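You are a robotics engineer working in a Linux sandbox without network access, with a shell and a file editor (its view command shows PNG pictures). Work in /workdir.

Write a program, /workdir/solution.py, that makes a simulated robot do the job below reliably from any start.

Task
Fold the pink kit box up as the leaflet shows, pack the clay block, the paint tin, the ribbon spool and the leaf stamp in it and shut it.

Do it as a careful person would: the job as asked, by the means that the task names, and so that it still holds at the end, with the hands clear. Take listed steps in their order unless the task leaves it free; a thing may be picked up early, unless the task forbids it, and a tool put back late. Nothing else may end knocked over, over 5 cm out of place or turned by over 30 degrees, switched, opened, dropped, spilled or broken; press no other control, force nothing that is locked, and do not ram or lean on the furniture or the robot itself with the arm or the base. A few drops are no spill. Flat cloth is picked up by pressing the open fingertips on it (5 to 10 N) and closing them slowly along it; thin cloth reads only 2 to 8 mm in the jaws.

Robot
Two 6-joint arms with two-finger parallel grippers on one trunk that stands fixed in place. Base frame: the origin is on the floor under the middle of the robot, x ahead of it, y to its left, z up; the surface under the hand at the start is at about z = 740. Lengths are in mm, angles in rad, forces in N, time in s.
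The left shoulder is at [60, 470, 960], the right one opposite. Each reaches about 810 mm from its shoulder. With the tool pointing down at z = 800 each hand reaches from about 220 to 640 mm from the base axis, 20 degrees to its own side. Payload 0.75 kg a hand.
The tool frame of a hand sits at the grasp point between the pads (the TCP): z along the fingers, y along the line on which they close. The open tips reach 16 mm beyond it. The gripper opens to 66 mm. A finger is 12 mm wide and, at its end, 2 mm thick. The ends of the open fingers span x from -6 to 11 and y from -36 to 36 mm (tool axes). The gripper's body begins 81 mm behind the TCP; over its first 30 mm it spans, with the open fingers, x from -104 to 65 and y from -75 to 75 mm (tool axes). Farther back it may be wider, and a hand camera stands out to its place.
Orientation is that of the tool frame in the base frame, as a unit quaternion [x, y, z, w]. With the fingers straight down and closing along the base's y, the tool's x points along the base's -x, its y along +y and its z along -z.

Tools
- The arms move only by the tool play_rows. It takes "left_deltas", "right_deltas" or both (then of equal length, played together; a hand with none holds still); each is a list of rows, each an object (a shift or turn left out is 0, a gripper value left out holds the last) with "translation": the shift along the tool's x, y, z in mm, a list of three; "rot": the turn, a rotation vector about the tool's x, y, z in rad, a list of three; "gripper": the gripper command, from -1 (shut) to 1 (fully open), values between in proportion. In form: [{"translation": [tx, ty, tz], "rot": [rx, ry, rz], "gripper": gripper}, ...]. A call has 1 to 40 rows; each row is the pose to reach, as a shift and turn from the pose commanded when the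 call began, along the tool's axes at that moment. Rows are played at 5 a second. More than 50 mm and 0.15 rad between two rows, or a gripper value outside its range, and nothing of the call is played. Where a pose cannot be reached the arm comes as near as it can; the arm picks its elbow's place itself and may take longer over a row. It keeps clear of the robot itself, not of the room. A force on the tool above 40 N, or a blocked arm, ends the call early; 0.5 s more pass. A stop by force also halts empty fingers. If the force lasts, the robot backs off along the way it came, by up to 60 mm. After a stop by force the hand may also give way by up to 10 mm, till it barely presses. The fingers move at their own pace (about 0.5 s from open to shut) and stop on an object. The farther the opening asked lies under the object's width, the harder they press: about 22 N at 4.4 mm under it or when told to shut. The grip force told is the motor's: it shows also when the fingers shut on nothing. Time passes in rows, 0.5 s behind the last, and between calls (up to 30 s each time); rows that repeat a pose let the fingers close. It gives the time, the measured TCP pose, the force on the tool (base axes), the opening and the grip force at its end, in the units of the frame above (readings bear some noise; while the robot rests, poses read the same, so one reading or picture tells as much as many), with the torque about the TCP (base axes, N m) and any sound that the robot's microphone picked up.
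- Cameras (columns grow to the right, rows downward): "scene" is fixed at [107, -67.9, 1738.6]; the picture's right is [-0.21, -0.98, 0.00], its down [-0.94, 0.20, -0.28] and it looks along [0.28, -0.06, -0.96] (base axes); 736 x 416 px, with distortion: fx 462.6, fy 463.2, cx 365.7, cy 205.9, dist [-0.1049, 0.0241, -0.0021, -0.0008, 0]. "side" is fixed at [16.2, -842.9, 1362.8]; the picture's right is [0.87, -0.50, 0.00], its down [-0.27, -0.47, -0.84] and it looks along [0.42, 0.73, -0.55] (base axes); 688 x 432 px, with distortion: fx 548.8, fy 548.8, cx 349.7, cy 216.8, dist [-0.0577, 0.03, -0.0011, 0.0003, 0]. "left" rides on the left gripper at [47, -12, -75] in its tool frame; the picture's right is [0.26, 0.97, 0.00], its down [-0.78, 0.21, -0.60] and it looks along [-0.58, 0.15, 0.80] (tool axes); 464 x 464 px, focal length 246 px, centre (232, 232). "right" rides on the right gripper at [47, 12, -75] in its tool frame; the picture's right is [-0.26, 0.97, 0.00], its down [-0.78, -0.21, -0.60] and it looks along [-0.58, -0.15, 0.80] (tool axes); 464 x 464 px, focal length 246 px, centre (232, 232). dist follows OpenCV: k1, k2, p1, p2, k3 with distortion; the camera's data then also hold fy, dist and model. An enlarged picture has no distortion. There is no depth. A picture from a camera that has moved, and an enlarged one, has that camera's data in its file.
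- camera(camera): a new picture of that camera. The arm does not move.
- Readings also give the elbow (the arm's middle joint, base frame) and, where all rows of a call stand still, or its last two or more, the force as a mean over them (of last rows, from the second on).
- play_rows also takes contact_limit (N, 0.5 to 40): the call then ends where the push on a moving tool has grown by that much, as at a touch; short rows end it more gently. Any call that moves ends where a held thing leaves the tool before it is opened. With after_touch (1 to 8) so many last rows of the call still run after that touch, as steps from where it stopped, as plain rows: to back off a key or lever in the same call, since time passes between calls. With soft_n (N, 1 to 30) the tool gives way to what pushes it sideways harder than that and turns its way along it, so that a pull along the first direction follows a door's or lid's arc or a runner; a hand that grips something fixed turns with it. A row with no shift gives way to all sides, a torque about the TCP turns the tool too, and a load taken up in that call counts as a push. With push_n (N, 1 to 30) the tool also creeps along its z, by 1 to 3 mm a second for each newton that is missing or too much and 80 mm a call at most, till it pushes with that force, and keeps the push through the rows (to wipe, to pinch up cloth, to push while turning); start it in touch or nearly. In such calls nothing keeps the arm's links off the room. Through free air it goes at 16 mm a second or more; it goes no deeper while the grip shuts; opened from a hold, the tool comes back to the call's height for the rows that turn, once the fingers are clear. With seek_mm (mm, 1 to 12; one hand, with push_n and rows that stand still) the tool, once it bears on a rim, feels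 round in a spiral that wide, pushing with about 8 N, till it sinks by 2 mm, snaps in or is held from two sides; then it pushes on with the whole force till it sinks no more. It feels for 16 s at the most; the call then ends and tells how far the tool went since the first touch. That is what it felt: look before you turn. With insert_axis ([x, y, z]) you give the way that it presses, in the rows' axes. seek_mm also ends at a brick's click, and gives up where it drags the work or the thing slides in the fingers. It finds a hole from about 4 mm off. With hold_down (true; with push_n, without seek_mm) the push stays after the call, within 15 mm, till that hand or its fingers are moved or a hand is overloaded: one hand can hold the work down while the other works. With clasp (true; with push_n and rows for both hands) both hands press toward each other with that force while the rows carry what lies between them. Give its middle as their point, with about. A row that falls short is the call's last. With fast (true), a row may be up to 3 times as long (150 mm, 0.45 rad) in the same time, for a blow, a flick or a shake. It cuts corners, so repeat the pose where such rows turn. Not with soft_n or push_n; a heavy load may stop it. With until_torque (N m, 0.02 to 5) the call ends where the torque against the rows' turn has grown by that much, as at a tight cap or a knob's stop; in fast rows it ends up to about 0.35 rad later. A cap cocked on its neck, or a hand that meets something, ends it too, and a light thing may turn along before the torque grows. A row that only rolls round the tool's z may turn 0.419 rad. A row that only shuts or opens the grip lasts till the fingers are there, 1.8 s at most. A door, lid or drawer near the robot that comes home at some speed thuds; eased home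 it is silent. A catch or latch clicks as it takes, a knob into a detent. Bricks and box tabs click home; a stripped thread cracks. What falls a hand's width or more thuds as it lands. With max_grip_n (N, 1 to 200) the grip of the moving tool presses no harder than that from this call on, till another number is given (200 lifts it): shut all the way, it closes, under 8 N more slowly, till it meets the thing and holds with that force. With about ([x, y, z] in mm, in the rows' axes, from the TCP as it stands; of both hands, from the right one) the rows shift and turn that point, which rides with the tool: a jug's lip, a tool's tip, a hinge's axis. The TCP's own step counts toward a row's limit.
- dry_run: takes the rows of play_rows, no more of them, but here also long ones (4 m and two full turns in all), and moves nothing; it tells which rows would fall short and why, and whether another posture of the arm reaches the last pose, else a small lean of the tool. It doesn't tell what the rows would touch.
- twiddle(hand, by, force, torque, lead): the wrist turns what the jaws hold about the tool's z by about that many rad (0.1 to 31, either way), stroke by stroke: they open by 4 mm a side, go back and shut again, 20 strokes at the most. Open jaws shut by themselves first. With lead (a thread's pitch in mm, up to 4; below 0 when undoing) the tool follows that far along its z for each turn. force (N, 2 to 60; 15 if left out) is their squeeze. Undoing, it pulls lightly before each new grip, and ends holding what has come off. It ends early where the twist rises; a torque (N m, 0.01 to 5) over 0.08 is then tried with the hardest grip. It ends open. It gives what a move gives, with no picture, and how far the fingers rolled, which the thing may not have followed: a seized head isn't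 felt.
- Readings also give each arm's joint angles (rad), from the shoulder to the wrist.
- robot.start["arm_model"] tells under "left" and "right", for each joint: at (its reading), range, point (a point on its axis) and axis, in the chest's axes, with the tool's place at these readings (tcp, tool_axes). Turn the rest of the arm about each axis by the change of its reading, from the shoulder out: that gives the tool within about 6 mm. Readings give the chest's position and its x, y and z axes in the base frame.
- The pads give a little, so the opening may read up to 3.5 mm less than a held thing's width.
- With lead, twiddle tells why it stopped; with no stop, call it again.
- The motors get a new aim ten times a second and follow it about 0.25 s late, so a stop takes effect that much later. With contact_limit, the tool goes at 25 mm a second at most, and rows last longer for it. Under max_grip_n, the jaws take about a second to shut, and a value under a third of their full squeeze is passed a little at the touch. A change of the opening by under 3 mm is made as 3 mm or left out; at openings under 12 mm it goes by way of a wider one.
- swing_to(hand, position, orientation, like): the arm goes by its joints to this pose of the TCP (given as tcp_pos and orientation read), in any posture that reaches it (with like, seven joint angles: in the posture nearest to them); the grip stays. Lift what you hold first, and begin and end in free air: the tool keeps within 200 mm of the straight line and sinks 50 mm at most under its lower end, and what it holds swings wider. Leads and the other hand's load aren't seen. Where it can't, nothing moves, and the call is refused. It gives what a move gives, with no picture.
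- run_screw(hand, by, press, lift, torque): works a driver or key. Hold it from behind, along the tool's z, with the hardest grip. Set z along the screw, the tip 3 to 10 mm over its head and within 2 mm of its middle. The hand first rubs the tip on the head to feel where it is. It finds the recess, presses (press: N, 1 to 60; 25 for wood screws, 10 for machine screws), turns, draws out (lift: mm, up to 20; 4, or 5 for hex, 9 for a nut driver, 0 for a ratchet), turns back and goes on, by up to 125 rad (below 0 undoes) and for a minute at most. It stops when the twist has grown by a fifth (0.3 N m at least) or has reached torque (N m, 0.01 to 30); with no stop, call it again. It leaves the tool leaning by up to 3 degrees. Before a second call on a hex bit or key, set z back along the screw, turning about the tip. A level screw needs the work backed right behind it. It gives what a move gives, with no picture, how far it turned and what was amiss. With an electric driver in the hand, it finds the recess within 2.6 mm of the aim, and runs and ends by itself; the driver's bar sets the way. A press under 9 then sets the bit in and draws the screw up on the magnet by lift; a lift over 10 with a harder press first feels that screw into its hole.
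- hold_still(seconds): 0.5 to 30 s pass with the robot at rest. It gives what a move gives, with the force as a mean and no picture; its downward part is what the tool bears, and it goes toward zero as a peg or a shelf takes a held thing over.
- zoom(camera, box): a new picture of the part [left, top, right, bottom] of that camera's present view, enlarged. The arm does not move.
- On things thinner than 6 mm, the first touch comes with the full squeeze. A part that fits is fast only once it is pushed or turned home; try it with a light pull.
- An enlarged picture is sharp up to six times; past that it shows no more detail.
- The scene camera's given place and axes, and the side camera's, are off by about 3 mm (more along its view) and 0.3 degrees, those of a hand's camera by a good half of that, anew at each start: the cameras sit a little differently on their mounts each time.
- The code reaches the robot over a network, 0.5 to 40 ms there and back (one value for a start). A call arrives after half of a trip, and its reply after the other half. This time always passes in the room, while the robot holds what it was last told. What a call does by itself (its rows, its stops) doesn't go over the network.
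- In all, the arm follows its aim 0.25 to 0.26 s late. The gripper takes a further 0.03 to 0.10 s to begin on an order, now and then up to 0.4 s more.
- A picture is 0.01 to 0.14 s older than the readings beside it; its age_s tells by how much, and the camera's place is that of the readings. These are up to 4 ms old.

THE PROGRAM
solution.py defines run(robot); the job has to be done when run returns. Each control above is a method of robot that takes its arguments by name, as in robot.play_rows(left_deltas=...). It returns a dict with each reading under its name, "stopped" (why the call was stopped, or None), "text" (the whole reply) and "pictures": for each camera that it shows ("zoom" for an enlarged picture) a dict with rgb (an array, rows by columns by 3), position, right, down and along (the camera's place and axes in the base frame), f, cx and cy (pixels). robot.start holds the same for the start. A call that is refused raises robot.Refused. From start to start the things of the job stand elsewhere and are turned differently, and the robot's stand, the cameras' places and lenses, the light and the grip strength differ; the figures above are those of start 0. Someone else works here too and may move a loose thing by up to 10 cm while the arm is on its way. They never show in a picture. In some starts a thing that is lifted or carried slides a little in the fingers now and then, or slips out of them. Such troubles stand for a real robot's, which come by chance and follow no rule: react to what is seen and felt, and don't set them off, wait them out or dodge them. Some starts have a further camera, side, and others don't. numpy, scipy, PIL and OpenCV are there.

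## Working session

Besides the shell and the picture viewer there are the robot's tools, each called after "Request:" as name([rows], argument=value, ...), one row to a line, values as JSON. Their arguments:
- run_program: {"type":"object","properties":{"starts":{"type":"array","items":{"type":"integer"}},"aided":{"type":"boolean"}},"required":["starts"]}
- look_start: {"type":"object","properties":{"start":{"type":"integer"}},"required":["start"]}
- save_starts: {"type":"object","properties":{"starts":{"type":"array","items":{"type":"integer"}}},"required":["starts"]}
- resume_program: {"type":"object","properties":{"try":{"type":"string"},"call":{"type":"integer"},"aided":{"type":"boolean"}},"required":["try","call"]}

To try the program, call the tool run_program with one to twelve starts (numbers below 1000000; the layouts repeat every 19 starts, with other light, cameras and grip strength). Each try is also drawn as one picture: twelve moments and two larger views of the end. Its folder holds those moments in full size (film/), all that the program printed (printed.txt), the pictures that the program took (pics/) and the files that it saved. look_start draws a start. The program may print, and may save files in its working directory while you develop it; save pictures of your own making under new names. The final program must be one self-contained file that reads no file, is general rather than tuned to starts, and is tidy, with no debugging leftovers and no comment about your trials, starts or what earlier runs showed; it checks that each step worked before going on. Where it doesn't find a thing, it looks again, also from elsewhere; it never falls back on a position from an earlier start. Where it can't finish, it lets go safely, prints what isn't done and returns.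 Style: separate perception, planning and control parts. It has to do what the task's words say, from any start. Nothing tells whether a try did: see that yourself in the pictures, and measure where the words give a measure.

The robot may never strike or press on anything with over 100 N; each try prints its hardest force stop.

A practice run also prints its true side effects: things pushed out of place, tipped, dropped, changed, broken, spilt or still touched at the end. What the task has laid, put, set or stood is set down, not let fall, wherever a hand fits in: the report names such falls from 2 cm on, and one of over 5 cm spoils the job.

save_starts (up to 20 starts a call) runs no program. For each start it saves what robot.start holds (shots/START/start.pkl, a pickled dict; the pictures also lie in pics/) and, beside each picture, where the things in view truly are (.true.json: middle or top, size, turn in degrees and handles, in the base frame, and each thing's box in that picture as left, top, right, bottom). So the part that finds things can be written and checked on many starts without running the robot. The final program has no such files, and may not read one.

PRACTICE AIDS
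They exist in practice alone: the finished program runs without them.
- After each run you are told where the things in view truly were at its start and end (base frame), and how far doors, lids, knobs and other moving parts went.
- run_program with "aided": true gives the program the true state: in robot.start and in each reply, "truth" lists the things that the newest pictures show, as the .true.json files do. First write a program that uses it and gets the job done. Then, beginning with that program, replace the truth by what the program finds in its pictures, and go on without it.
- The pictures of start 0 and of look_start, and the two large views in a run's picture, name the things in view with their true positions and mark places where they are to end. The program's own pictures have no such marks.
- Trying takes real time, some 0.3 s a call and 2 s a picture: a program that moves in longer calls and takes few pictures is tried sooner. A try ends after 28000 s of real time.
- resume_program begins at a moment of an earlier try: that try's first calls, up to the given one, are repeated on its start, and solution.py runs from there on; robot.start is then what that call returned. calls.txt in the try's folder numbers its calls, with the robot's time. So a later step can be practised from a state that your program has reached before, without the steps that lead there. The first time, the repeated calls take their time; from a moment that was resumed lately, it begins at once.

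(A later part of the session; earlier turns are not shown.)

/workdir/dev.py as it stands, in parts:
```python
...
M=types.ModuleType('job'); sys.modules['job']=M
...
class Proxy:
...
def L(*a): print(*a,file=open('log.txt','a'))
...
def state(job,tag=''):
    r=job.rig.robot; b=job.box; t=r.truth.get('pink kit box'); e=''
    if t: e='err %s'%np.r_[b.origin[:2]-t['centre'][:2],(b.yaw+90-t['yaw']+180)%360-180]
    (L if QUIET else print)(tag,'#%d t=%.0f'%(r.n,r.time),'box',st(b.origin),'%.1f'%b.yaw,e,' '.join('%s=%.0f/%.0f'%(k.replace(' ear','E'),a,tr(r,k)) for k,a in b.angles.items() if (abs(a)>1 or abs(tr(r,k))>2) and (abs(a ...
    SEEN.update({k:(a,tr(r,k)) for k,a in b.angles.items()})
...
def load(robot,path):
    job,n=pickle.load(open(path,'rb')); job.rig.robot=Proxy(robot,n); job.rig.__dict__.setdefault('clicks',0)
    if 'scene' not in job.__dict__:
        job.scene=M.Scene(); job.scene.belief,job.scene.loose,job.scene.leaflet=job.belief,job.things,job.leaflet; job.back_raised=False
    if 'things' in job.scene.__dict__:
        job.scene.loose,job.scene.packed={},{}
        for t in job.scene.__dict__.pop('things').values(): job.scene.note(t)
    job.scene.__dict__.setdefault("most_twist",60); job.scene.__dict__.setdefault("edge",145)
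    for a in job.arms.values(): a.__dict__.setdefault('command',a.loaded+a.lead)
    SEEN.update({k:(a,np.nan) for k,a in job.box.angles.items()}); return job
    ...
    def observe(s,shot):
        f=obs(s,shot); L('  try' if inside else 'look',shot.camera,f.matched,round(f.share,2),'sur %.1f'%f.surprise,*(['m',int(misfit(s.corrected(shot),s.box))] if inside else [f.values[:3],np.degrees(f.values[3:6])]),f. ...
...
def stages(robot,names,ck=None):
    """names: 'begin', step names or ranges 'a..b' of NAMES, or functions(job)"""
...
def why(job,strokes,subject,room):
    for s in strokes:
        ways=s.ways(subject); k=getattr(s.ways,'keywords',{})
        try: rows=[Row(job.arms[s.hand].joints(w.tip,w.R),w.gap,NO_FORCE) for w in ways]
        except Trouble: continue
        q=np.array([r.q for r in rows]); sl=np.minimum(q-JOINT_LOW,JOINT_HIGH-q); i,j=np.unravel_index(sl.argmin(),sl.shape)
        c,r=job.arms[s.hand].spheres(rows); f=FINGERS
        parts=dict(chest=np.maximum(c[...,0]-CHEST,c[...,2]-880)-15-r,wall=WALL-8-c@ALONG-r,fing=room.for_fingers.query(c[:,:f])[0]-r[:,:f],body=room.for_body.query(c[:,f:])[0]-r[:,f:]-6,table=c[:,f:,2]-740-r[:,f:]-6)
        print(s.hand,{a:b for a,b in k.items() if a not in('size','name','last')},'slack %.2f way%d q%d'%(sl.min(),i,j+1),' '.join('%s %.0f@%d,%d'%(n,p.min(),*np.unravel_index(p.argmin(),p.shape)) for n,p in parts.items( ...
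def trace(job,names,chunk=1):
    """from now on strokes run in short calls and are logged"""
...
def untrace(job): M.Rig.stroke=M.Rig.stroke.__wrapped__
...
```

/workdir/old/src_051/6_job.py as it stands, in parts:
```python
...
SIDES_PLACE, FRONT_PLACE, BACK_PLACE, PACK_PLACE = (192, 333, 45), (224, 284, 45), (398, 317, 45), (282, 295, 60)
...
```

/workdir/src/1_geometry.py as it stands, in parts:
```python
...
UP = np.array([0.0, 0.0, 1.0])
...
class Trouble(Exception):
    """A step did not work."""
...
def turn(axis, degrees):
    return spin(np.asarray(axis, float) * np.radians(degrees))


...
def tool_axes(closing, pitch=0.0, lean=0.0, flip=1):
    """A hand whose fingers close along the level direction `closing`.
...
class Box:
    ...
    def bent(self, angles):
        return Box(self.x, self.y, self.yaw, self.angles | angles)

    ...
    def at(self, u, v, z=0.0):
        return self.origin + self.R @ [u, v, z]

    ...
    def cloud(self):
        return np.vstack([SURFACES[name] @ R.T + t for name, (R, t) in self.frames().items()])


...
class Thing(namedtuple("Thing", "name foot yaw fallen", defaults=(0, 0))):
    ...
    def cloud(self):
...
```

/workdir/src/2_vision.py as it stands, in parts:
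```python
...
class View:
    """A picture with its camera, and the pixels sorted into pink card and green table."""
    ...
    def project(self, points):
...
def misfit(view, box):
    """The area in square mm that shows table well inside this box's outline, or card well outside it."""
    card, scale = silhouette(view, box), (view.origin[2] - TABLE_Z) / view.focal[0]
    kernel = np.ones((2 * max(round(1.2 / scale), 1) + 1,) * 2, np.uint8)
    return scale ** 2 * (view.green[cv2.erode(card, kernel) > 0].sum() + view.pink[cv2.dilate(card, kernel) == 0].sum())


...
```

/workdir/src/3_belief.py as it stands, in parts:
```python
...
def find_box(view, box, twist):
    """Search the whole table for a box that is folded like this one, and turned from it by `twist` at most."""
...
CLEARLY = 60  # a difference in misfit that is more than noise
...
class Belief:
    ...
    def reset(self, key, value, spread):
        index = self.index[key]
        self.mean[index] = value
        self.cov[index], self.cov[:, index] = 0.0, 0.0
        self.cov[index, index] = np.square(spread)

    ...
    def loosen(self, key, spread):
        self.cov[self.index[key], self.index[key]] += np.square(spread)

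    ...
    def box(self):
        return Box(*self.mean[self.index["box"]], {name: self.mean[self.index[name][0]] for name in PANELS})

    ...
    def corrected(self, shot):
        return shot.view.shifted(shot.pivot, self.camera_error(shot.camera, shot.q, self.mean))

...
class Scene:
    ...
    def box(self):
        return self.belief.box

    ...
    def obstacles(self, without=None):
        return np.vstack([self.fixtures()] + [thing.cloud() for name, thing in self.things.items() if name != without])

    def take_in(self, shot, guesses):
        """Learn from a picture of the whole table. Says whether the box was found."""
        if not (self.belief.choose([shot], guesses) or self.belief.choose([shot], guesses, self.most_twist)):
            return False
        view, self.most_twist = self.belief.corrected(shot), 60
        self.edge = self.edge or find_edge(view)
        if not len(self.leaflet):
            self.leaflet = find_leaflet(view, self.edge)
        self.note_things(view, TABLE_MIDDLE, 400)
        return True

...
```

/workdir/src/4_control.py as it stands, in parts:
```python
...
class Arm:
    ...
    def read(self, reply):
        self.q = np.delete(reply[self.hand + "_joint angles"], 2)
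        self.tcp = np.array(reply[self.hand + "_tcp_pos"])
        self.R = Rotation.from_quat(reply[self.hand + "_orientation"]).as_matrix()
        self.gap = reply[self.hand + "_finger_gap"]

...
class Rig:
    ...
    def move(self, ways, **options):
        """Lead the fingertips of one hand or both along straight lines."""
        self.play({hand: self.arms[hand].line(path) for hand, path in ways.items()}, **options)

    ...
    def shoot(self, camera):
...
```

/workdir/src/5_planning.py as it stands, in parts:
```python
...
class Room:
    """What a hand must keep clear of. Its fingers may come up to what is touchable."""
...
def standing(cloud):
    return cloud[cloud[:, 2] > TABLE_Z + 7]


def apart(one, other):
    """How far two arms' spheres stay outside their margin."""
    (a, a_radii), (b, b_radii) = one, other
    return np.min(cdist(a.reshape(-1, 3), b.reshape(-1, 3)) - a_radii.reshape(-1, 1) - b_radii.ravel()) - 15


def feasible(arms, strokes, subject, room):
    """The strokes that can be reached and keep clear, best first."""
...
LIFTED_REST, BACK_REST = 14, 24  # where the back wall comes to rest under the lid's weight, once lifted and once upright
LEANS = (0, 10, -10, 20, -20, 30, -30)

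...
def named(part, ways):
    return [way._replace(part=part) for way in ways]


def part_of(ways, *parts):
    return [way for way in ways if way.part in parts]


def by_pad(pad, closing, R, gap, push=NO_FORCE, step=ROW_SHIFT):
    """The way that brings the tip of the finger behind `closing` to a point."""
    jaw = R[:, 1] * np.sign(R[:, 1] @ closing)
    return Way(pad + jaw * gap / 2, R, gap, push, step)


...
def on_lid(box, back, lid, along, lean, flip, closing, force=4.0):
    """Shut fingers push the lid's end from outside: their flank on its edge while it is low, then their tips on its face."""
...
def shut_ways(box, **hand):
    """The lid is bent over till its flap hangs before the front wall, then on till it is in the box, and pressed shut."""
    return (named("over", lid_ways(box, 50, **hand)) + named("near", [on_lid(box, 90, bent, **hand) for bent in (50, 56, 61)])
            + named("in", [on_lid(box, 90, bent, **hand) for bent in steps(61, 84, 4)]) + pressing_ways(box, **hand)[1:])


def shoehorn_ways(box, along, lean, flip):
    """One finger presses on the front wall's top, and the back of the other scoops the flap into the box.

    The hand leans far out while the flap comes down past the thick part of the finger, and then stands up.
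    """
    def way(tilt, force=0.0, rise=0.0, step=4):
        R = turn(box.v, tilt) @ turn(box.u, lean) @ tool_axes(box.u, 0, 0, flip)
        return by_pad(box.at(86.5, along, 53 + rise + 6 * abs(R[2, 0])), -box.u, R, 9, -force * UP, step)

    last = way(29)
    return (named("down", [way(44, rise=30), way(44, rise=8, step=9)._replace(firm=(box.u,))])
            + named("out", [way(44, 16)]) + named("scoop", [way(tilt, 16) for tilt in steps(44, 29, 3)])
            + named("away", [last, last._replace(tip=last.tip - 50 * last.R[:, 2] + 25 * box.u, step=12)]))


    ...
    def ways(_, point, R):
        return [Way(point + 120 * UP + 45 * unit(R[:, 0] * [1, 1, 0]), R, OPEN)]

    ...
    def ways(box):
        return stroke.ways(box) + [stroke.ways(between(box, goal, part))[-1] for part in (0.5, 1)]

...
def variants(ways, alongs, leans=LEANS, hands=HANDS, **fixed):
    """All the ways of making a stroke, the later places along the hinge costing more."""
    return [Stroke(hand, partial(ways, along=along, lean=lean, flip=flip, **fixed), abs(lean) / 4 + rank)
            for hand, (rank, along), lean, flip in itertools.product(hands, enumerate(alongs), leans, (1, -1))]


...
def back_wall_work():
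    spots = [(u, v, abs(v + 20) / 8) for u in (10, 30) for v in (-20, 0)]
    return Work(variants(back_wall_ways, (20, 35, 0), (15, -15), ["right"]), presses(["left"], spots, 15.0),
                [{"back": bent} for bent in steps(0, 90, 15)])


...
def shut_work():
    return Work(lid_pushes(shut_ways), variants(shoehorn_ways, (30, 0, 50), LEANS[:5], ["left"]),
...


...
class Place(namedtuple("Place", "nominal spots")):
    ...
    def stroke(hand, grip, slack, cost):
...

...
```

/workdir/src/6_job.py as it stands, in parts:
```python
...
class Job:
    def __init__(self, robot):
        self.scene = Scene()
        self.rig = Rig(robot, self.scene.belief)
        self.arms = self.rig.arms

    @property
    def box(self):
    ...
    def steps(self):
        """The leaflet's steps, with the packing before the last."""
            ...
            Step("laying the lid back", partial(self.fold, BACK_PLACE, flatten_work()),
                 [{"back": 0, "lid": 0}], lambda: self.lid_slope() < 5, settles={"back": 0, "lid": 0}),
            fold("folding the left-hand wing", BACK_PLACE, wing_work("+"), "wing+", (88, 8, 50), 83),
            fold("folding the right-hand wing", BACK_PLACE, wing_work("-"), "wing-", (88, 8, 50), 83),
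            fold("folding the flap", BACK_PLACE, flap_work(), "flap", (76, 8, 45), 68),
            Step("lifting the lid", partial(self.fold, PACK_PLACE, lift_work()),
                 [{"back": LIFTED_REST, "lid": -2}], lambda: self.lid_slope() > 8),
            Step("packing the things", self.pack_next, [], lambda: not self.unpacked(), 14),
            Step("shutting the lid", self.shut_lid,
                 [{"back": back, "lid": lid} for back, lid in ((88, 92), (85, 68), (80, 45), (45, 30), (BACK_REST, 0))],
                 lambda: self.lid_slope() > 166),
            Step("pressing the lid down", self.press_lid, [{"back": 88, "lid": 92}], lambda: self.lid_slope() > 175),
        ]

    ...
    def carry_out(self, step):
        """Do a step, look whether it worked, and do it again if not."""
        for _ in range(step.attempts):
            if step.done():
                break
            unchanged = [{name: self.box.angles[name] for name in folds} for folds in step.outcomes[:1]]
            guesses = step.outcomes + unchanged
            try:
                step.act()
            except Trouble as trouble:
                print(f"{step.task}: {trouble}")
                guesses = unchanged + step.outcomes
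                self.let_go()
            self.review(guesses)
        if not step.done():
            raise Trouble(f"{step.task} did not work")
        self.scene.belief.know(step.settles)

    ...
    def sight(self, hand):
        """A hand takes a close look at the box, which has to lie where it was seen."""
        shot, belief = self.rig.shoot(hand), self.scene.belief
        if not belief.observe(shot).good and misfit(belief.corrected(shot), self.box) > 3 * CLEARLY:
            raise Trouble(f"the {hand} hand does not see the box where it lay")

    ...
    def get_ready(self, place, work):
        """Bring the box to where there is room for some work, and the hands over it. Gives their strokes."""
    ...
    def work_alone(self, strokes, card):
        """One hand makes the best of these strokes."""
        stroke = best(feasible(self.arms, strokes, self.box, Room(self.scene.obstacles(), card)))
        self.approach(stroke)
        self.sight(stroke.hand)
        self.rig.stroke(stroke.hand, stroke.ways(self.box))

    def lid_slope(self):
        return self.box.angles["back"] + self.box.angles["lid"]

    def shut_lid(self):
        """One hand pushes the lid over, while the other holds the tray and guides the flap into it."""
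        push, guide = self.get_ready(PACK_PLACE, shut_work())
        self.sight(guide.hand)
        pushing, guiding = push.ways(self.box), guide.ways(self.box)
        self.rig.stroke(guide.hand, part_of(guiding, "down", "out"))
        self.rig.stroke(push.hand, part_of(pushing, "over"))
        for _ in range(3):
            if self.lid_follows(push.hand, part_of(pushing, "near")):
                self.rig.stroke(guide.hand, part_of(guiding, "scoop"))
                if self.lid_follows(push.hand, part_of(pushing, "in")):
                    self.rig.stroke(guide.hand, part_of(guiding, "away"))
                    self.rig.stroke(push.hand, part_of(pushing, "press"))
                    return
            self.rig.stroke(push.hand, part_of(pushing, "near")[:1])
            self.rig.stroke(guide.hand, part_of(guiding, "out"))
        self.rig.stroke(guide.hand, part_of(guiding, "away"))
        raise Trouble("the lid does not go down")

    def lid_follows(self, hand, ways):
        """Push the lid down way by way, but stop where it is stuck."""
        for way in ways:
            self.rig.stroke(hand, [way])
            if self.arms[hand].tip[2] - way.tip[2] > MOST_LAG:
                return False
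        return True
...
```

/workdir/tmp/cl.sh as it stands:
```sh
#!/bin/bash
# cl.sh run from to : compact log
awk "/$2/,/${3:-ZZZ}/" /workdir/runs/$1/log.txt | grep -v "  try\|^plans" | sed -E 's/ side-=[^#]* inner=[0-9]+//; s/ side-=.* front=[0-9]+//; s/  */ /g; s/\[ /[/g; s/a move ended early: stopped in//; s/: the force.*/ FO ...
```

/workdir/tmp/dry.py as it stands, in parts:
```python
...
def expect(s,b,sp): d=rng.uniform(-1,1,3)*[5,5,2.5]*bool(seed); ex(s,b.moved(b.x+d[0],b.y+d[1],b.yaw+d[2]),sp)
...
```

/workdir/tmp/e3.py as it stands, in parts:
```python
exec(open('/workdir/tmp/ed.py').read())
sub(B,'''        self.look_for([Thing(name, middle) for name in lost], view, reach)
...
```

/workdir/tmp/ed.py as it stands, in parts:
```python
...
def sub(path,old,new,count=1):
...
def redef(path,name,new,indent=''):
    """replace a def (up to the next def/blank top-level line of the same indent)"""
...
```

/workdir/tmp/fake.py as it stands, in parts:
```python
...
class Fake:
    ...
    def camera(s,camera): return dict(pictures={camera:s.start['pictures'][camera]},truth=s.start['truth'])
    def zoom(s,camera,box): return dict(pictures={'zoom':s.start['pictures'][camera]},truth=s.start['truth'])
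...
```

```bash
cd /workdir && W=120 tmp/cl.sh 070_start15 'transfer leaf' 'STAGE shut' | grep -v "^chose\|^look" | cut -c1-110 | sed -n 1,34p; cat runs/070_start15/printed.txt
```

```text
transfer leaf stamp [342 508. ] -> [221 273] R (270, -8, -20, 1) 88
#432 R [344. 506] z80 miss [0 1 -1] gap 56 F-12,9,0 g0 back=16 wing-=90 wing+=89 flap=74
thing leaf stamp 25 [342 508. ] 272 0.87
#434 R [341 506] z8 miss [-1 0 -1] gap 56 F-2,1,3 g0 back=16 wing-=90 wing+=89 flap=74
#435 R [342 506] z6 miss [-1 0 -3] gap 35 F-4,1,4 g10 back=16 wing-=90 wing+=89 flap=74
#436 R [342. 507] z39 miss [-1. -0. -0] gap 34 F9,-6,-3 g10 back=16 wing-=90 wing+=89 flap=74
#437 R [219 272] z82 miss [-2 -0 -1] gap 34 F11,-3,-4 g10 back=16 wing-=90 wing+=89 flap=74
#439 R [341 508] z46 miss [-0 -1 -2] gap 34 F2,-1,3 g10 back=16 wing-=90 wing+=89 flap=74
#440 R [340 508] z7 miss [-1 -1 -1] gap 34 F0,-0,6 g9 back=16 wing-=90 wing+=89 flap=74
#441 R [341 509] z79 miss [0 -2 -1] gap 43 F-1,0,-4 g0 back=16 wing-=90 wing+=89 flap=74
#443 R [-86 454. ] z240 miss [-0 -2 0] gap 65 F5,-3,1 g0 back=16 wing-=90 wing+=89 flap=74
thing leaf stamp 9 [339 508] 272 0.89
thing ribbon spool 9 [308 335] 0 0.72
thing clay block 9 [287 258. ] 154 0.91
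thing paint tin 9 [241 339] 0 0.90
thing ribbon spool 400 [308 335] 0 0.72
transfer leaf stamp [339 508] -> [221 273] R (270, -8, -20, 1) 88
#445 R [340 508] z81 miss [1 0 -0] gap 56 F-9,6,1 g0 back=16 wing-=90 wing+=89 flap=74
thing leaf stamp 25 [339 508] 272 0.87
#447 R [338. 507] z8 miss [-1 -0. -1] gap 56 F-2,2,3 g0 back=16 wing-=90 wing+=89 flap=74
#448 R [337 506] z6 miss [-2 0 -3] gap 34 F0,-1,4 g10 back=16 wing-=90 wing+=89 flap=74
#449 R [338 508] z38 miss [-0 -0 -1] gap 34 F0,-0,-4 g10 back=16 wing-=90 wing+=89 flap=74
#450 R [219 272] z81 miss [-2 -0 -1] gap 34 F10,-2,-4 g10 back=16 wing-=90 wing+=89 flap=74
#452 R [337 509] z45 miss [-0 -1 -3. ] gap 34 F1,-1,2 g10 back=16 wing-=90 wing+=89 flap=74
#453 R [336 509] z6 miss [-1 -2 -2] gap 34 F-1,1,7 g10 back=16 wing-=90 wing+=89 flap=74
#454 R [338. 510] z79 miss [0 -2 -1] gap 42 F1,1,-4 g0 back=16 wing-=90 wing+=89 flap=74
#456 R [-86 453] z240 miss [0 -1 0] gap 65 F5,-4,1 g0 back=16 wing-=90 wing+=89 flap=74
thing leaf stamp 9 [335 508. ] 272 0.89
thing ribbon spool 9 [308 335] 0 0.72
thing clay block 9 [287 258. ] 154 0.91
thing paint tin 9 [241 339] 0 0.90
thing ribbon spool 400 [308 335] 0 0.72
transfer leaf stamp [335 508. ] -> [221 273] R (270, -8, -20, 1) 88
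#458 R [336 509] z80 miss [1 -0 -1] gap 56 F-13,7,-0 g0 back=16 wing-=90 wing+=89 flap=74
raising the back wall: a move ended early: stopped in row 12 (left hand): the force on the tool passed its limit at 40 N (the readings are from after the stop); the commanded pose is now the measured one
raising the back wall: a move ended early: stopped in row 10 (left hand): the force on the tool passed its limit at 40 N (the readings are from after the stop); the commanded pose is now the measured one
finished
```

```bash
cd /workdir && cat > tmp/t_shut.py <<'E'
import sys,os
os.chdir('/tmp'); exec(open('/workdir/dev.py').read())
job,n=pickle.load(open('/workdir/runs/074_start105/ck_pack.pkl','rb')); box=job.box
def shoe(box, along, lean, flip, far):
    def way(tilt, force=0.0, rise=0.0, step=4):
        R = turn(box.v, tilt) @ turn(box.u, lean) @ tool_axes(box.u, 0, 0, flip)
        return by_pad(box.at(86.5, along, 53 + rise + 6 * abs(R[2, 0])), -box.u, R, 9, -force * UP, step)
    last=way(29)
    return [way(far,rise=30),way(far),way((far+29)/2),last,last._replace(tip=last.tip - 50 * last.R[:, 2] + 25 * box.u, step=12)]
clouds=[box.bent(s).cloud() for s in ({},{"back":90,"lid":70})]; up=standing(np.vstack(clouds)); still=clouds[0][np.linalg.norm(clouds[1]-clouds[0],axis=1)<15]
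obs=job.scene.obstacles()
P=feasible(job.arms,[s for c in (0,90) for s in variants(shut_ways,(-25,0,25,50),LEANS,['right'],closing=c)],box,Room(obs,still))
print(len(P),sorted({(p.stroke.ways.keywords['along'],p.stroke.ways.keywords['lean'],p.stroke.ways.keywords['closing']) for p in P}))
for far in (44,50,56):
    H=feasible(job.arms,variants(shoe,(-30,0,30,50),LEANS,['left'],far=far),box,Room(obs,up))
    print(far,len(H),sorted({(p.stroke.ways.keywords['along'],p.stroke.ways.keywords['lean']) for p in H}))
    r=[]
    for p in P:
        for h in H:
            a,b=p.stroke.ways.keywords,h.stroke.ways.keywords; g=apart(p.spheres,h.spheres)
            if g>0: r.append((abs(a['along']-b['along']),a['along'],a['lean'],a['closing'],b['along'],b['lean'],round(g)))
    print(sorted(r)[:12])
E
python3 tmp/t_shut.py; sed -n 28,62p src/1_geometry.py | cut -c1-150; grep -n "FINGER_BALLS\|FINGER_HULL" -A3 src/1_geometry.py | head -30
```

```text
38 [(-25, -10, 0), (-25, 0, 0), (-25, 0, 90), (-25, 10, 0), (-25, 10, 90), (-25, 20, 0), (-25, 20, 90), (0, 0, 0), (0, 10, 0), (0, 10, 90), (0, 20, 0), (0, 20, 90), (25, 10, 0), (25, 10, 90), (25, 20, 0), (25, 20, 90), (25, 30, 0), (25, 30, 90), (50, 20, 0), (50, 20, 90), (50, 30, 0), (50, 30, 90)]
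44 30 [(-30, -30), (-30, -20), (-30, -10), (-30, 0), (0, -30), (0, -20), (0, -10), (0, 0), (0, 10), (30, -30), (30, -20), (30, -10), (30, 0), (30, 10), (50, -30), (50, -20), (50, -10), (50, 0), (50, 10), (50, 20)]
[(0, 0, 10, 90, 0, -30, 0), (0, 0, 10, 90, 0, -30, 0), (0, 0, 20, 90, 0, -30, 0), (0, 0, 20, 90, 0, -30, 0), (0, 0, 20, 90, 0, -30, 0), (0, 0, 20, 90, 0, -20, 0), (0, 0, 20, 90, 0, -20, 0), (0, 0, 20, 90, 0, -20, 0), (0, 50, 20, 90, 50, -30, 0), (0, 50, 30, 90, 50, -30, 0), (0, 50, 30, 90, 50, -30, 0), (0, 50, 30, 90, 50, -30, 0)]
50 30 [(-30, -30), (-30, -20), (-30, -10), (-30, 0), (0, -30), (0, -20), (0, -10), (0, 0), (0, 10), (30, -30), (30, -20), (30, -10), (30, 0), (30, 10), (50, -30), (50, -20), (50, -10), (50, 0), (50, 10), (50, 20)]
[(0, 0, 10, 90, 0, -30, 0), (0, 0, 10, 90, 0, -30, 0), (0, 0, 20, 90, 0, -30, 0), (0, 0, 20, 90, 0, -30, 0), (0, 0, 20, 90, 0, -30, 0), (0, 0, 20, 90, 0, -20, 0), (0, 0, 20, 90, 0, -20, 0), (0, 0, 20, 90, 0, -20, 0), (0, 50, 20, 90, 50, -30, 0), (0, 50, 30, 90, 50, -30, 0), (0, 50, 30, 90, 50, -30, 0), (0, 50, 30, 90, 50, -30, 0)]
56 29 [(-30, -30), (-30, -20), (-30, -10), (-30, 0), (0, -30), (0, -20), (0, -10), (0, 0), (30, -30), (30, -20), (30, -10), (30, 0), (30, 10), (50, -30), (50, -20), (50, -10), (50, 0), (50, 10), (50, 20)]
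[(0, 0, 10, 90, 0, -30, 0), (0, 0, 10, 90, 0, -30, 0), (0, 0, 20, 90, 0, -30, 0), (0, 0, 20, 90, 0, -30, 0), (0, 0, 20, 90, 0, -30, 0), (0, 0, 20, 90, 0, -20, 0), (0, 0, 20, 90, 0, -20, 0), (0, 0, 20, 90, 0, -20, 0), (0, 50, 20, 90, 50, -30, 0), (0, 50, 30, 90, 50, -30, 0), (0, 50, 30, 90, 50, -30, 0), (0, 50, 30, 90, 50, -30, 0)]
HANDS = ("left", "right")
OTHER = {"left": "right", "right": "left"}


class Trouble(Exception):
    """A step did not work."""


class NoRoom(Trouble):
    """No plan for a step is within reach and clear of things."""


class Slipped(Trouble):
    """What was between the fingers has left them."""


def unit(v):
    v = np.asarray(v, float)
    return v / np.linalg.norm(v)


def spin(rotvec):
    return cv2.Rodrigues(np.asarray(rotvec, float))[0]


def turn(axis, degrees):
    return spin(np.asarray(axis, float) * np.radians(degrees))


def rotvec(R):
    return Rotation.from_matrix(R).as_rotvec()


def heading(degrees):
    return np.array([np.cos(np.radians(degrees)), np.sin(np.radians(degrees)), 0.0])
139:FINGER_BALLS = np.array([[3, 1.5, 12, 4], [3, 4, 0, 7], [2, 8, -18, 12], [13, 14, -42, 14],
140-                         [-13, 14, -42, 14], [14, 14, -62, 14], [-14, 14, -62, 14]], float)
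141-BODY_BALLS = np.array([[0, -54, -90, 25], [0, -20, -92, 28], [0, 20, -92, 28], [0, 54, -90, 25],
142-                       [47, 0, -84, 22], [-45, 0, -112, 24], [-82, 0, -115, 30],
--
144:FINGER_HULL = np.array([(x, y, z) for xs, ys, z in (((-5, 11), (-2, 4), 18), ((-28, 28), (-2, 27), -47), ((-28, 28), (-2, 27), -62))
145-                        for x in xs for y in ys], float)
146-
147-
--
151:    finger = FINGER_BALLS + [0, gap / 2, 0, 0]
152-    local = np.vstack([finger, finger * [1, -1, 1, 1], BODY_BALLS])
153-    forearm = np.linspace(posture.wrist, posture.elbow, 7)[1:]
154-    return (np.vstack([posture.tcp + local[:, :3] @ posture.R.T, forearm]),
```

```bash
cd /workdir && grep -A3 "^#437 \|^#450 \|^#463 " runs/070_start15/log.txt | grep look | cut -c1-150; for s in 100 103 104 105; do grep "cpu" runs/074_start$s/log.txt | cut -d' ' -f1,3 | tr '\n' ' '; echo; done; sed -n '/^#432 /,/^#438 /p' runs/074_start100/log.txt | grep "try\|chose" | cut -c1-170; sed -n '/^def misfit/,/^def contour/p' src/2_vision.py
```

```text
look right 34 1.0 sur 0.1 [ 0.1 -0.  -0.1] [-0.  0. -0.] [-0.1  0.   0.   0.   0.  -0.  -0.  -0. ] POOR
look right 38 1.0 sur 0.4 [ 0.2 -0.1 -0.2] [-0.  0. -0.] [-0.2  0.1  0.   0.  -0.  -0.  -0.  -0. ] POOR
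look right 33 1.0 sur 0.3 [ 0.2 -0.1 -0.2] [-0.  0. -0.] [-0.1  0.1  0.   0.  -0.  -0.  -0.  -0. ] POOR
begin #25 side- #79 side+ #95 fear- #107 fear+ #119 front #143 roll #214 bear- #227 bear+ #246 wall #263 flat #276 wing+ #293 wing- #308 flap #323 lift #342 pack #390 
begin #25 side- #89 side+ #105 fear- #117 fear+ #129 front #153 roll #225 bear- #238 bear+ #257 
begin #25 side- #72 side+ #88 fear- #100 fear+ #112 front #136 roll #210 bear- #223 bear+ #242 wall #259 flat #272 wing+ #287 wing- #302 flap #317 lift #336 
begin #25 side- #91 side+ #107 fear- #119 fear+ #131 front #155 roll #219 bear- #232 bear+ #251 wall #268 flat #281 wing+ #296 wing- #311 flap #326 lift #345 pack #401 shut #491 press #491 
  try left 62 0.22 sur 1.0 m 2914 [ 0.5  1.   0.4 11.5  1.9 -0.9  0.   0. ] POOR
  try right 280 1.0 sur 7.4 m 172 [ 3.7 12.9 13.2 -0.6 -0.  -0.1 -0.   0.1] 
  try left 51 0.18 sur 1.7 m 4153 [ 1.1  2.2  0.6 15.7 -7.8 -0.  -0.  -0. ] POOR
  try right 280 1.0 sur 6.7 m 173 [ 1.   1.8 13.1 16.1  0.5  1.7  0.   0.2] 
  try left 0 0.0 sur 0.0 m 8231 [ 0. -0.  0.  0.  0.  0.  0.  0.] POOR
  try right 15 0.05 sur 1.1 m 3225 [ 2.   3.4 -0.8  0.   0.  -0.  -0.  -0.1] POOR
  try left 0 0.0 sur 0.0 m 8136 [ 0. -0.  0.  0.  0.  0.  0.  0.] POOR
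  try right 247 0.88 sur 7.4 m 573 [ 3.7 12.9 13.2  0.   0.  -0.1 -0.   0.1] 
  try left 0 0.0 sur 0.0 m 7752 [ 0.   0.   0.  -0.5  0.  -0.  -0.   0. ] POOR
  try right 247 0.88 sur 7.4 m 336 [ 3.7 12.9 13.2  0.   0.  -0.1 -0.   0.1] 
  try left 0 0.0 sur 0.0 m 7566 [ 0.  0.  0.  0.  0. -0. -0.  0.] POOR
  try right 247 0.88 sur 7.4 m 336 [ 3.7 12.9 13.2  0.   0.  -0.1 -0.   0.1] 
chose False 6 {'back': 87, 'lid': 92}
  try scene 97 0.34 sur 2.2 m 19270 [  6.8  -0.4  -0.   -0.1 -20.2   0.2   0.   -0. ] POOR
  try scene 164 0.57 sur 2.1 m 16285 [  5.7  -0.2   0.3  -7.8 -19.2  -0.    0.    0. ] 
  try scene 138 0.48 sur 0.8 m 18697 [ 1.5  0.8  0.3 -4.6 -6.   1.1  0.  -0. ] POOR
  try scene 158 0.55 sur 0.6 m 16741 [ 1.1  1.2  0.2  3.  -0.6 -0.2  0.  -0. ] 
  try scene 156 0.55 sur 3.4 m 32005 [ 1.2  1.2  0.4 35.2 19.8 -1.9  0.  -0. ] POOR
  try scene 149 0.52 sur 3.8 m 54638 [18.7 -3.9  0.4  0.   0.  -0.   0.  -0. ] POOR
  try scene 140 0.49 sur 3.6 m 56502 [17.6 -2.8 -0.4  0.   0.  -0.   0.  -0. ] POOR
chose True 7 {'back': 80, 'lid': 73}
def misfit(view, box):
    """The area in square mm that shows table well inside this box's outline, or card well outside it."""
    card, scale = silhouette(view, box), (view.origin[2] - TABLE_Z) / view.focal[0]
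    kernel = np.ones((2 * max(round(1.2 / scale), 1) + 1,) * 2, np.uint8)
    return scale ** 2 * (view.green[cv2.erode(card, kernel) > 0].sum() + view.pink[cv2.dilate(card, kernel) == 0].sum())


def contour(view, box):
```

```bash
cd /workdir && grep -n "^class Fit" -A8 src/2_vision.py; python3 - <<'E'
import re,glob,numpy as np
sh=[]
for f in sorted(glob.glob('/workdir/runs/074_*/log.txt')):
    T=[]
    for l in open(f):
        if l.startswith('  try scene'): w=l.split(); T.append((int(w[7])+60*bool(T),float(w[3]),int(w[2])))
        elif l.startswith('chose'):
            if T: sh.append((min(T)[1],min(T)[2],f[23:26]))
            T=[]
print(len(sh),np.percentile([s[0] for s in sh],[1,5,10,25,50]),sorted(sh)[:25])
E
```

```text
154:class Fit(namedtuple("Fit", "values information matched share surprise")):
155-    @property
156-    def good(self):
157-        return self.matched > 80 and self.share > 0.55 and self.surprise < 10
158-
159-
160-def fit_outline(view, place, prior, scales=(14, 9, 5, 3, 2, 1.2, 0.9, 0.9)):
161-    """Bring the box's outline onto the card's edges in the picture.
162-
414 [0.     0.6585 0.803  0.85   0.92  ] [(0.0, 0, '100'), (0.0, 0, '101'), (0.0, 0, '102'), (0.0, 0, '103'), (0.0, 0, '105'), (0.0, 0, '106'), (0.0, 0, '108'), (0.0, 0, '109'), (0.01, 3, '107'), (0.01, 4, '104'), (0.12, 42, '100'), (0.17, 62, '100'), (0.19, 70, '100'), (0.46, 157, '100'), (0.49, 167, '100'), (0.5, 173, '100'), (0.5, 175, '100'), (0.51, 175, '100'), (0.51, 176, '100'), (0.57, 164, '100'), (0.6, 183, '100'), (0.69, 234, '107'), (0.74, 221, '106'), (0.74, 291, '105'), (0.74, 374, '102')]
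```

```bash
cd /workdir && cat > tmp/e4.py <<'E'
exec(open('/workdir/tmp/ed.py').read())
redef(B,'choose','''
    def choose(self, shots, guesses, most_twist=0):
        """Go on with the first guess about the folds, or with one that explains the pictures clearly better.

        Given the most by which the box may have turned, it is also searched for anew unless it fits closely.
        Says whether it fitted in all the pictures.
        """
        trials = []
        for twist in sorted({0, most_twist}):
            for folds in guesses:
                trial = copy.deepcopy(self)
                for name, angle in folds.items():
                    trial.reset(name, angle, 12)
                if twist:
                    trial.expect(find_box(trial.corrected(shots[0]), trial.box, twist), 8)
                fits = [trial.observe(shot) for shot in shots]
                cost = sum(misfit(trial.corrected(shot), trial.box) for shot in shots)
                trials.append((cost + CLEARLY * bool(trials), fits, trial))
            _, fits, chosen = min(trials, key=lambda entry: entry[0])
            if all(fit.good and fit.close for fit in fits):
                break
        self.mean, self.cov = chosen.mean, chosen.cov
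        return all(fit.good for fit in fits)
''','    ')
sub(V,'''self.surprise < 10
''','''self.surprise < 10

    @property
    def close(self):
        return self.share > 0.75
''')
sub(B,"if not (self.belief.choose([shot], guesses) or self.belief.choose([shot], guesses, self.most_twist)):","if not self.belief.choose([shot], guesses, self.most_twist):")
sub(J,'''        if not belief.observe(shot).good and misfit(''','''        fit = belief.observe(shot)
        if not (fit.good or fit.close) and misfit(''')
sub(J,'''        except Trouble:
            target = thing
''','''        except Trouble as trouble:
            print(f"putting the {name} back: {trouble}")
            target = thing
''')
redef(J,'shut_lid','''
    def shut_lid(self):
        """One hand pushes the lid over, while the other holds the tray and guides the flap into it."""
        push, guide = self.get_ready(PACK_PLACE, shut_work())
        for _ in range(4):
            self.sight(guide.hand)
            pushing, guiding = push.ways(self.box), guide.ways(self.box)
            self.rig.stroke(guide.hand, part_of(guiding, "down", "out"))
            if self.lid_slope() < 140:
                self.rig.stroke(push.hand, part_of(pushing, "over"))
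            if self.lid_follows(push.hand, part_of(pushing, "near")):
                self.rig.stroke(guide.hand, part_of(guiding, "scoop"))
                if self.lid_follows(push.hand, part_of(pushing, "in")):
                    self.rig.stroke(guide.hand, part_of(guiding, "away"))
                    self.rig.stroke(push.hand, part_of(pushing, "press"))
                    self.pressed = True
                    return
            self.rig.stroke(push.hand, part_of(pushing, "near")[:1])
            self.rig.stroke(guide.hand, part_of(guiding, "out") + guiding[:1])
            self.scene.belief.loosen("box", [6, 6, 5])
            self.scene.belief.choose([self.rig.shoot(guide.hand)], [{"back": 90, "lid": 58}])
        raise Trouble("the lid does not go down")
''','    ')
sub(J,'''        self.rig.stroke(stroke.hand, stroke.ways(self.box))


def run''','''        self.rig.stroke(stroke.hand, stroke.ways(self.box))
        self.pressed = True


def run''')
sub(J,'''        self.arms = self.rig.arms
''','''        self.arms = self.rig.arms
        self.pressed = False  # whether the shut lid has been held down till its creases set
''')
sub(J,'''[{"back": 88, "lid": 92}], lambda: self.lid_slope() > 175),''','''[{"back": 88, "lid": 92}],
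                 lambda: self.pressed and self.lid_slope() > 175),''')
sub(P,'''for bent in (50, 56, 61)])
            + named("in", [on_lid(box, 90, bent, **hand) for bent in steps(61, 84, 4)])''','''for bent in (50, 58, SCOOP_LID)])
            + named("in", [on_lid(box, 90, bent, **hand) for bent in steps(SCOOP_LID, 84, 4)])''')
sub(P,'''[way(44, rise=30), way(44, rise=8, step=9)._replace(firm=(box.u,))])
            + named("out", [way(44, 16)]) + named("scoop", [way(tilt, 16) for tilt in steps(44, 29, 3)])''','''[way(SCOOP_TILT, rise=30, step=9), way(SCOOP_TILT, rise=8, step=9)._replace(firm=(box.u,))])
            + named("out", [way(SCOOP_TILT, 16)]) + named("scoop", [way(tilt, 16) for tilt in steps(SCOOP_TILT, 29, 3)])''')
sub(P,'''LEANS = (0, 10''','''SCOOP_LID, SCOOP_TILT = 67, 53  # how far the lid is bent, and the guiding finger leans, when the flap is scooped in
LEANS = (0, 10''')
sub('dev.py',"job.scene.__dict__.setdefault(\"most_twist\",60);","job.__dict__.setdefault('pressed',False); job.scene.__dict__.setdefault(\"most_twist\",60);")
E
python3 tmp/e4.py; python3 tmp/dry.py runs/074_start105/ck_pack.pkl shut,press 2>&1 | tail -4; grep pair /tmp/log.txt
cat > solution.py <<'E'
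exec(open('/workdir/dev.py').read())
def scoops(job):
    r=job.rig.robot; rig=job.rig; M.SCOOP_TILT=53
    push,guide=job.get_ready(M.PACK_PLACE,M.shut_work())
    for k,(tilt,lid) in enumerate([(53,67),(44,61),(53,67),(57,70),(50,65),(53,69),(53,65)]):
        M.SCOOP_TILT,M.SCOOP_LID=tilt,lid; L('T MODE',tilt,lid)
        job.sight(guide.hand); state(job,'try'); pushing,guiding=push.ways(job.box),guide.ways(job.box)
        rig.stroke(guide.hand,part_of(guiding,'down','out'))
        if not k: rig.stroke(push.hand,part_of(pushing,'over'))
        trace(job,['lid','flap'],2)
        if job.lid_follows(push.hand,part_of(pushing,'near')):
            rig.stroke(guide.hand,part_of(guiding,'scoop')); job.lid_follows(push.hand,part_of(pushing,'in')[:-1])
        untrace(job)
        rig.stroke(push.hand,part_of(pushing,'near')[:1]); rig.stroke(guide.hand,part_of(guiding,'out')+guiding[:1])
        job.scene.belief.loosen('box',[6,6,5]); job.scene.belief.choose([rig.shoot(guide.hand)],[{'back':90,'lid':58}])
def plant(job):
    r=job.rig.robot; rig=job.rig
    stroke,hold=job.get_ready(M.BACK_PLACE,M.back_wall_work()); state(job,'ready'); rig.move({hold.hand:hold.ways(job.box)}); ways=stroke.ways(job.box)
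    trace(job,['back','lid'],1); rig.stroke(stroke.hand,ways[:3],hold.hand); rig.shoot('right'); r.zoom(camera='right',box=[232,100,464,332]); r.zoom(camera='right',box=[0,100,232,332])
    p=View(r.camera(camera='scene')['pictures']['scene']).project(job.arms['right'].tip); r.zoom(camera='scene',box=[int(p[0]-60),int(p[1]-40),int(p[0]+60),int(p[1]+40)])
    rig.stroke(stroke.hand,ways[2:5],hold.hand); rig.shoot('right')
def run(robot):
    t=robot.start['time']; D='/workdir/runs/074_start'
    if t<700: stages(robot,[sync,plant],D+'103/ck_bear+.pkl')
    elif t<880: stages(robot,[sync,'pack..press'],D+'104/ck_lift.pkl')
    else: stages(robot,[sync,scoops],D+'105/ck_pack.pkl')
E
sed -n 257p runs/074_start103/calls.txt; sed -n 336p runs/074_start104/calls.txt; sed -n 401p runs/074_start105/calls.txt
```

```text
put cpu0 #401 t=0 box [282.8 297. ] 60.6 err [129.9  95.   10.6] 
shut cpu2 #423 t=45 box [282.8 297. ] 60.6 err [129.9  95.   10.6] back=88/nan lid=92/nan
press cpu0 #423 t=45 box [282.8 297. ] 60.6 err [129.9  95.   10.6] 
pair ('right', {'along': -25, 'lean': 0, 'flip': 1, 'closing': 0}) ('left', {'along': 50, 'lean': -20, 'flip': -1})
257 597.5 s camera
336 849.4 s camera
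401 996.8 s camera
```

Request:
resume_program(try="074_start103", call=257, aided=true)

```text
start 103: the program ran to its end; ended at 617 s after 24 calls; force stops 2, the hardest at 40 N; side effects: kit box is still touched; kit box flap is still touched; picture: runs/075_start103/film.png
truly, at the start (base frame, mm): pink kit box middle [308.0, -152.0, 741.0], turned 115.0 degrees; clay block middle [473.0, 78.0, 749.0], turned -78.0 degrees; pink kit box inside top [307.0, -153.0, 743.0], turned 115.0 degrees; paint tin middle [593.0, -47.0, 749.0], turned -110.0 degrees; ribbon spool middle [630.0, -222.0, 749.0], turned -129.0 degrees; leaf stamp middle [657.0, -131.0, 749.0], turned -100.0 degrees; pink kit box left side middle [355.0, -253.0, 741.0], turned to 0.0 degrees (shut 90.0, open 0.0); pink kit box right front ear middle [369.0, -3.0, 741.0], turned to -0.0 degrees (shut 90.0, open 0.0); pink kit box right side middle [262.0, -52.0, 741.0], turned to 0.0 degrees (shut 90.0, open 0.0); pink kit box left back ear middle [250.0, -301.0, 741.0], turned to 0.0 degrees (shut 90.0, open 0.0); pink kit box left front ear middle [461.0, -204.0, 741.0], turned to -0.0 degrees (shut 90.0, open 0.0); pink kit box front wall middle [414.0, -104.0, 741.0], turned to -0.0 degrees (shut 90.0, open 0.0); pink kit box back wall middle [203.0, -201.0, 741.0], turned to -0.0 degrees (shut 90.0, open 0.0); leaflet middle [443.0, -480.0, 873.0], turned -139.0 degrees; pink kit box wall top middle [439.0, -93.0, 741.0], turned to -0.0 degrees (shut 90.0, open 0.0); pink kit box right back ear middle [158.0, -100.0, 741.0], turned to 0.0 degrees (shut 90.0, open 0.0)
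truly, at the end (base frame, mm): pink kit box middle [517.0, 40.0, 741.0], turned 135.0 degrees; clay block middle [591.0, 215.0, 749.0], turned 11.0 degrees; pink kit box inside top [516.0, 39.0, 743.0], turned 135.0 degrees; paint tin middle [549.0, -210.0, 749.0], turned -168.0 degrees; ribbon spool middle [630.0, -222.0, 749.0], turned -129.0 degrees; leaf stamp middle [657.0, -131.0, 749.0], turned -100.0 degrees; pink kit box lid flap middle [283.0, -195.0, 742.0], turned to 0.1 degrees (shut 90.0, open 0.0); pink kit box inner wall middle [576.0, 100.0, 766.0], turned to 90.0 degrees (shut 90.0, open 0.0); pink kit box right side middle [455.0, 101.0, 766.0], turned to 89.1 degrees (shut 90.0, open 0.0); pink kit box front wall middle [581.0, 105.0, 766.0], turned to 89.4 degrees (shut 90.0, open 0.0); pink kit box wall top middle [579.0, 103.0, 790.0], turned to 89.1 degrees (shut 90.0, open 0.0); pink kit box right front ear middle [538.0, 144.0, 766.0], turned to 89.6 degrees (shut 90.0, open 0.0); pink kit box left side middle [578.0, -21.0, 766.0], turned to 89.2 degrees (shut 90.0, open 0.0); pink kit box lid middle [357.0, -120.0, 742.0], turned to 0.1 degrees (shut 90.0, open 0.0); pink kit box left front ear middle [620.0, 62.0, 766.0], turned to 89.6 degrees (shut 90.0, open 0.0); pink kit box right back ear middle [413.0, 21.0, 766.0], turned to 92.9 degrees (shut 90.0, open 0.0)
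truly, parts that move: pink kit box left side turns from 90 (shut) to 0 (open) degrees: 0 at the start, 0 to 140.3 on the way, 89.2 at the end; pink kit box right front ear turns from 90 (shut) to 0 (open) degrees: -0 at the start, -0 to 90.8 on the way, 89.6 at the end; pink kit box right side turns from 90 (shut) to 0 (open) degrees: 0 at the start, 0 to 132.7 on the way, 89.1 at the end; pink kit box left back ear turns from 90 (shut) to 0 (open) degrees: 0 at the start, -12 to 172 on the way, 93.6 at the end; pink kit box left front ear turns from 90 (shut) to 0 (open) degrees: -0 at the start, -12 to 91 on the way, 89.6 at the end; pink kit box front wall turns from 90 (shut) to 0 (open) degrees: -0 at the start, -0.1 to 90.8 on the way, 89.4 at the end; pink kit box back wall turns from 90 (shut) to 0 (open) degrees: -0 at the start, -0.4 to 0.8 on the way, -0.1 at the end; pink kit box wall top turns from 90 (shut) to 0 (open) degrees: -0 at the start, -0 to 98.2 on the way, 89.1 at the end
sync cpu1 #260 t=599 box [398.  335.8] 45.7 err [2.9 4.  0.7] 
ready #263 t=606 box [397.6 335.8] 45.5 err [2.6 3.7 0.5] 
plant cpu1 #281 t=617 box [397.6 335.8] 45.5 err [1.6 3.7 0.5]
```

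Request:
resume_program(try="074_start105", call=401, aided=true)

```text
start 105: the program ran to its end; ended at 1037 s after 26 calls; force stops 0; side effects: kit box roll is still touched; kit box lid is still touched; picture: runs/076_start105/film.png
truly, at the start (base frame, mm): pink kit box middle [317.0, -192.0, 741.0], turned 124.0 degrees; clay block middle [433.0, 104.0, 749.0], turned -62.0 degrees; pink kit box inside top [315.0, -193.0, 743.0], turned 124.0 degrees; paint tin middle [535.0, 40.0, 749.0], turned -97.0 degrees; ribbon spool middle [527.0, -194.0, 749.0], turned -135.0 degrees; leaf stamp middle [596.0, -161.0, 749.0], turned -142.0 degrees; leaflet middle [393.0, -472.0, 873.0], turned -132.0 degrees; pink kit box left side middle [378.0, -284.0, 741.0], turned to 0.0 degrees (shut 90.0, open 0.0); pink kit box right front ear middle [353.0, -35.0, 741.0], turned to -0.0 degrees (shut 90.0, open 0.0); pink kit box left back ear middle [282.0, -348.0, 741.0], turned to 0.0 degrees (shut 90.0, open 0.0); pink kit box left front ear middle [476.0, -219.0, 742.0], turned to 0.0 degrees (shut 90.0, open 0.0); pink kit box right side middle [255.0, -100.0, 741.0], turned to 0.0 degrees (shut 90.0, open 0.0); pink kit box back wall middle [220.0, -256.0, 741.0], turned to 0.0 degrees (shut 90.0, open 0.0); pink kit box front wall middle [413.0, -128.0, 741.0], turned to -0.0 degrees (shut 90.0, open 0.0); pink kit box wall top middle [436.0, -112.0, 741.0], turned to -0.0 degrees (shut 90.0, open 0.0); pink kit box left lid wing middle [182.0, -403.0, 741.0], turned to 0.0 degrees (shut 90.0, open 0.0)
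truly, at the end (base frame, mm): pink kit box middle [406.0, -6.0, 759.0], turned 154.0 degrees; clay block middle [389.0, 27.0, 774.0], turned -26.0 degrees; pink kit box inside top [405.0, -7.0, 760.0], turned 154.0 degrees; paint tin middle [421.0, -61.0, 762.0], turned -122.0 degrees; ribbon spool middle [459.0, 0.0, 767.0], turned -132.0 degrees; leaf stamp middle [349.0, -35.0, 770.0], turned -116.0 degrees; pink kit box right front ear middle [395.0, 95.0, 797.0], turned to 89.6 degrees (shut 90.0, open 0.0); pink kit box lid flap middle [441.0, 34.0, 891.0], turned to 76.4 degrees (shut 90.0, open 0.0); pink kit box lid middle [401.0, -39.0, 850.0], turned to 64.4 degrees (shut 90.0, open 0.0); pink kit box wall top middle [448.0, 67.0, 814.0], turned to 88.6 degrees (shut 90.0, open 0.0); pink kit box front wall middle [448.0, 73.0, 790.0], turned to 89.4 degrees (shut 90.0, open 0.0); pink kit box inner wall middle [445.0, 67.0, 790.0], turned to 90.5 degrees (shut 90.0, open 0.0); pink kit box left lid wing middle [479.0, -62.0, 828.0], turned to 90.1 degrees (shut 90.0, open 0.0); pink kit box right side middle [330.0, 29.0, 792.0], turned to 89.2 degrees (shut 90.0, open 0.0); pink kit box right lid wing middle [332.0, 10.0, 847.0], turned to 88.7 degrees (shut 90.0, open 0.0); pink kit box left front ear middle [498.0, 45.0, 784.0], turned to 89.6 degrees (shut 90.0, open 0.0)
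truly, parts that move: pink kit box left side turns from 90 (shut) to 0 (open) degrees: 0 at the start, 0 to 135.1 on the way, 89.2 at the end; pink kit box right front ear turns from 90 (shut) to 0 (open) degrees: -0 at the start, -0 to 94.8 on the way, 89.6 at the end; pink kit box left back ear turns from 90 (shut) to 0 (open) degrees: 0 at the start, -2 to 172 on the way, 93.2 at the end; pink kit box left front ear turns from 90 (shut) to 0 (open) degrees: 0 at the start, -2 to 94.2 on the way, 89.6 at the end; pink kit box right side turns from 90 (shut) to 0 (open) degrees: 0 at the start, 0 to 130.8 on the way, 89.2 at the end; pink kit box back wall turns from 90 (shut) to 0 (open) degrees: 0 at the start, -0.3 to 83.5 on the way, 13.2 at the end; pink kit box front wall turns from 90 (shut) to 0 (open) degrees: -0 at the start, -0.1 to 92.1 on the way, 89.4 at the end; pink kit box wall top turns from 90 (shut) to 0 (open) degrees: -0 at the start, -0.1 to 98.1 on the way, 88.6 at the end
sync cpu1 #404 t=998 box [283. 297.] 60.6 err [11.1  1.1  0.6] 
try #408 t=1009 box [281.9 297.6] 60.4 err [10.8 -0.   0.4] wing-=93/90
the left hand does not see the box where it lay
FAILED in <function scoops at 0x7f2e05343e20> #427 t=1037 box [281.9 297.6] 60.4 err [ 3.8 -5.  -3.6] back=90/nan lid=58/64
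```

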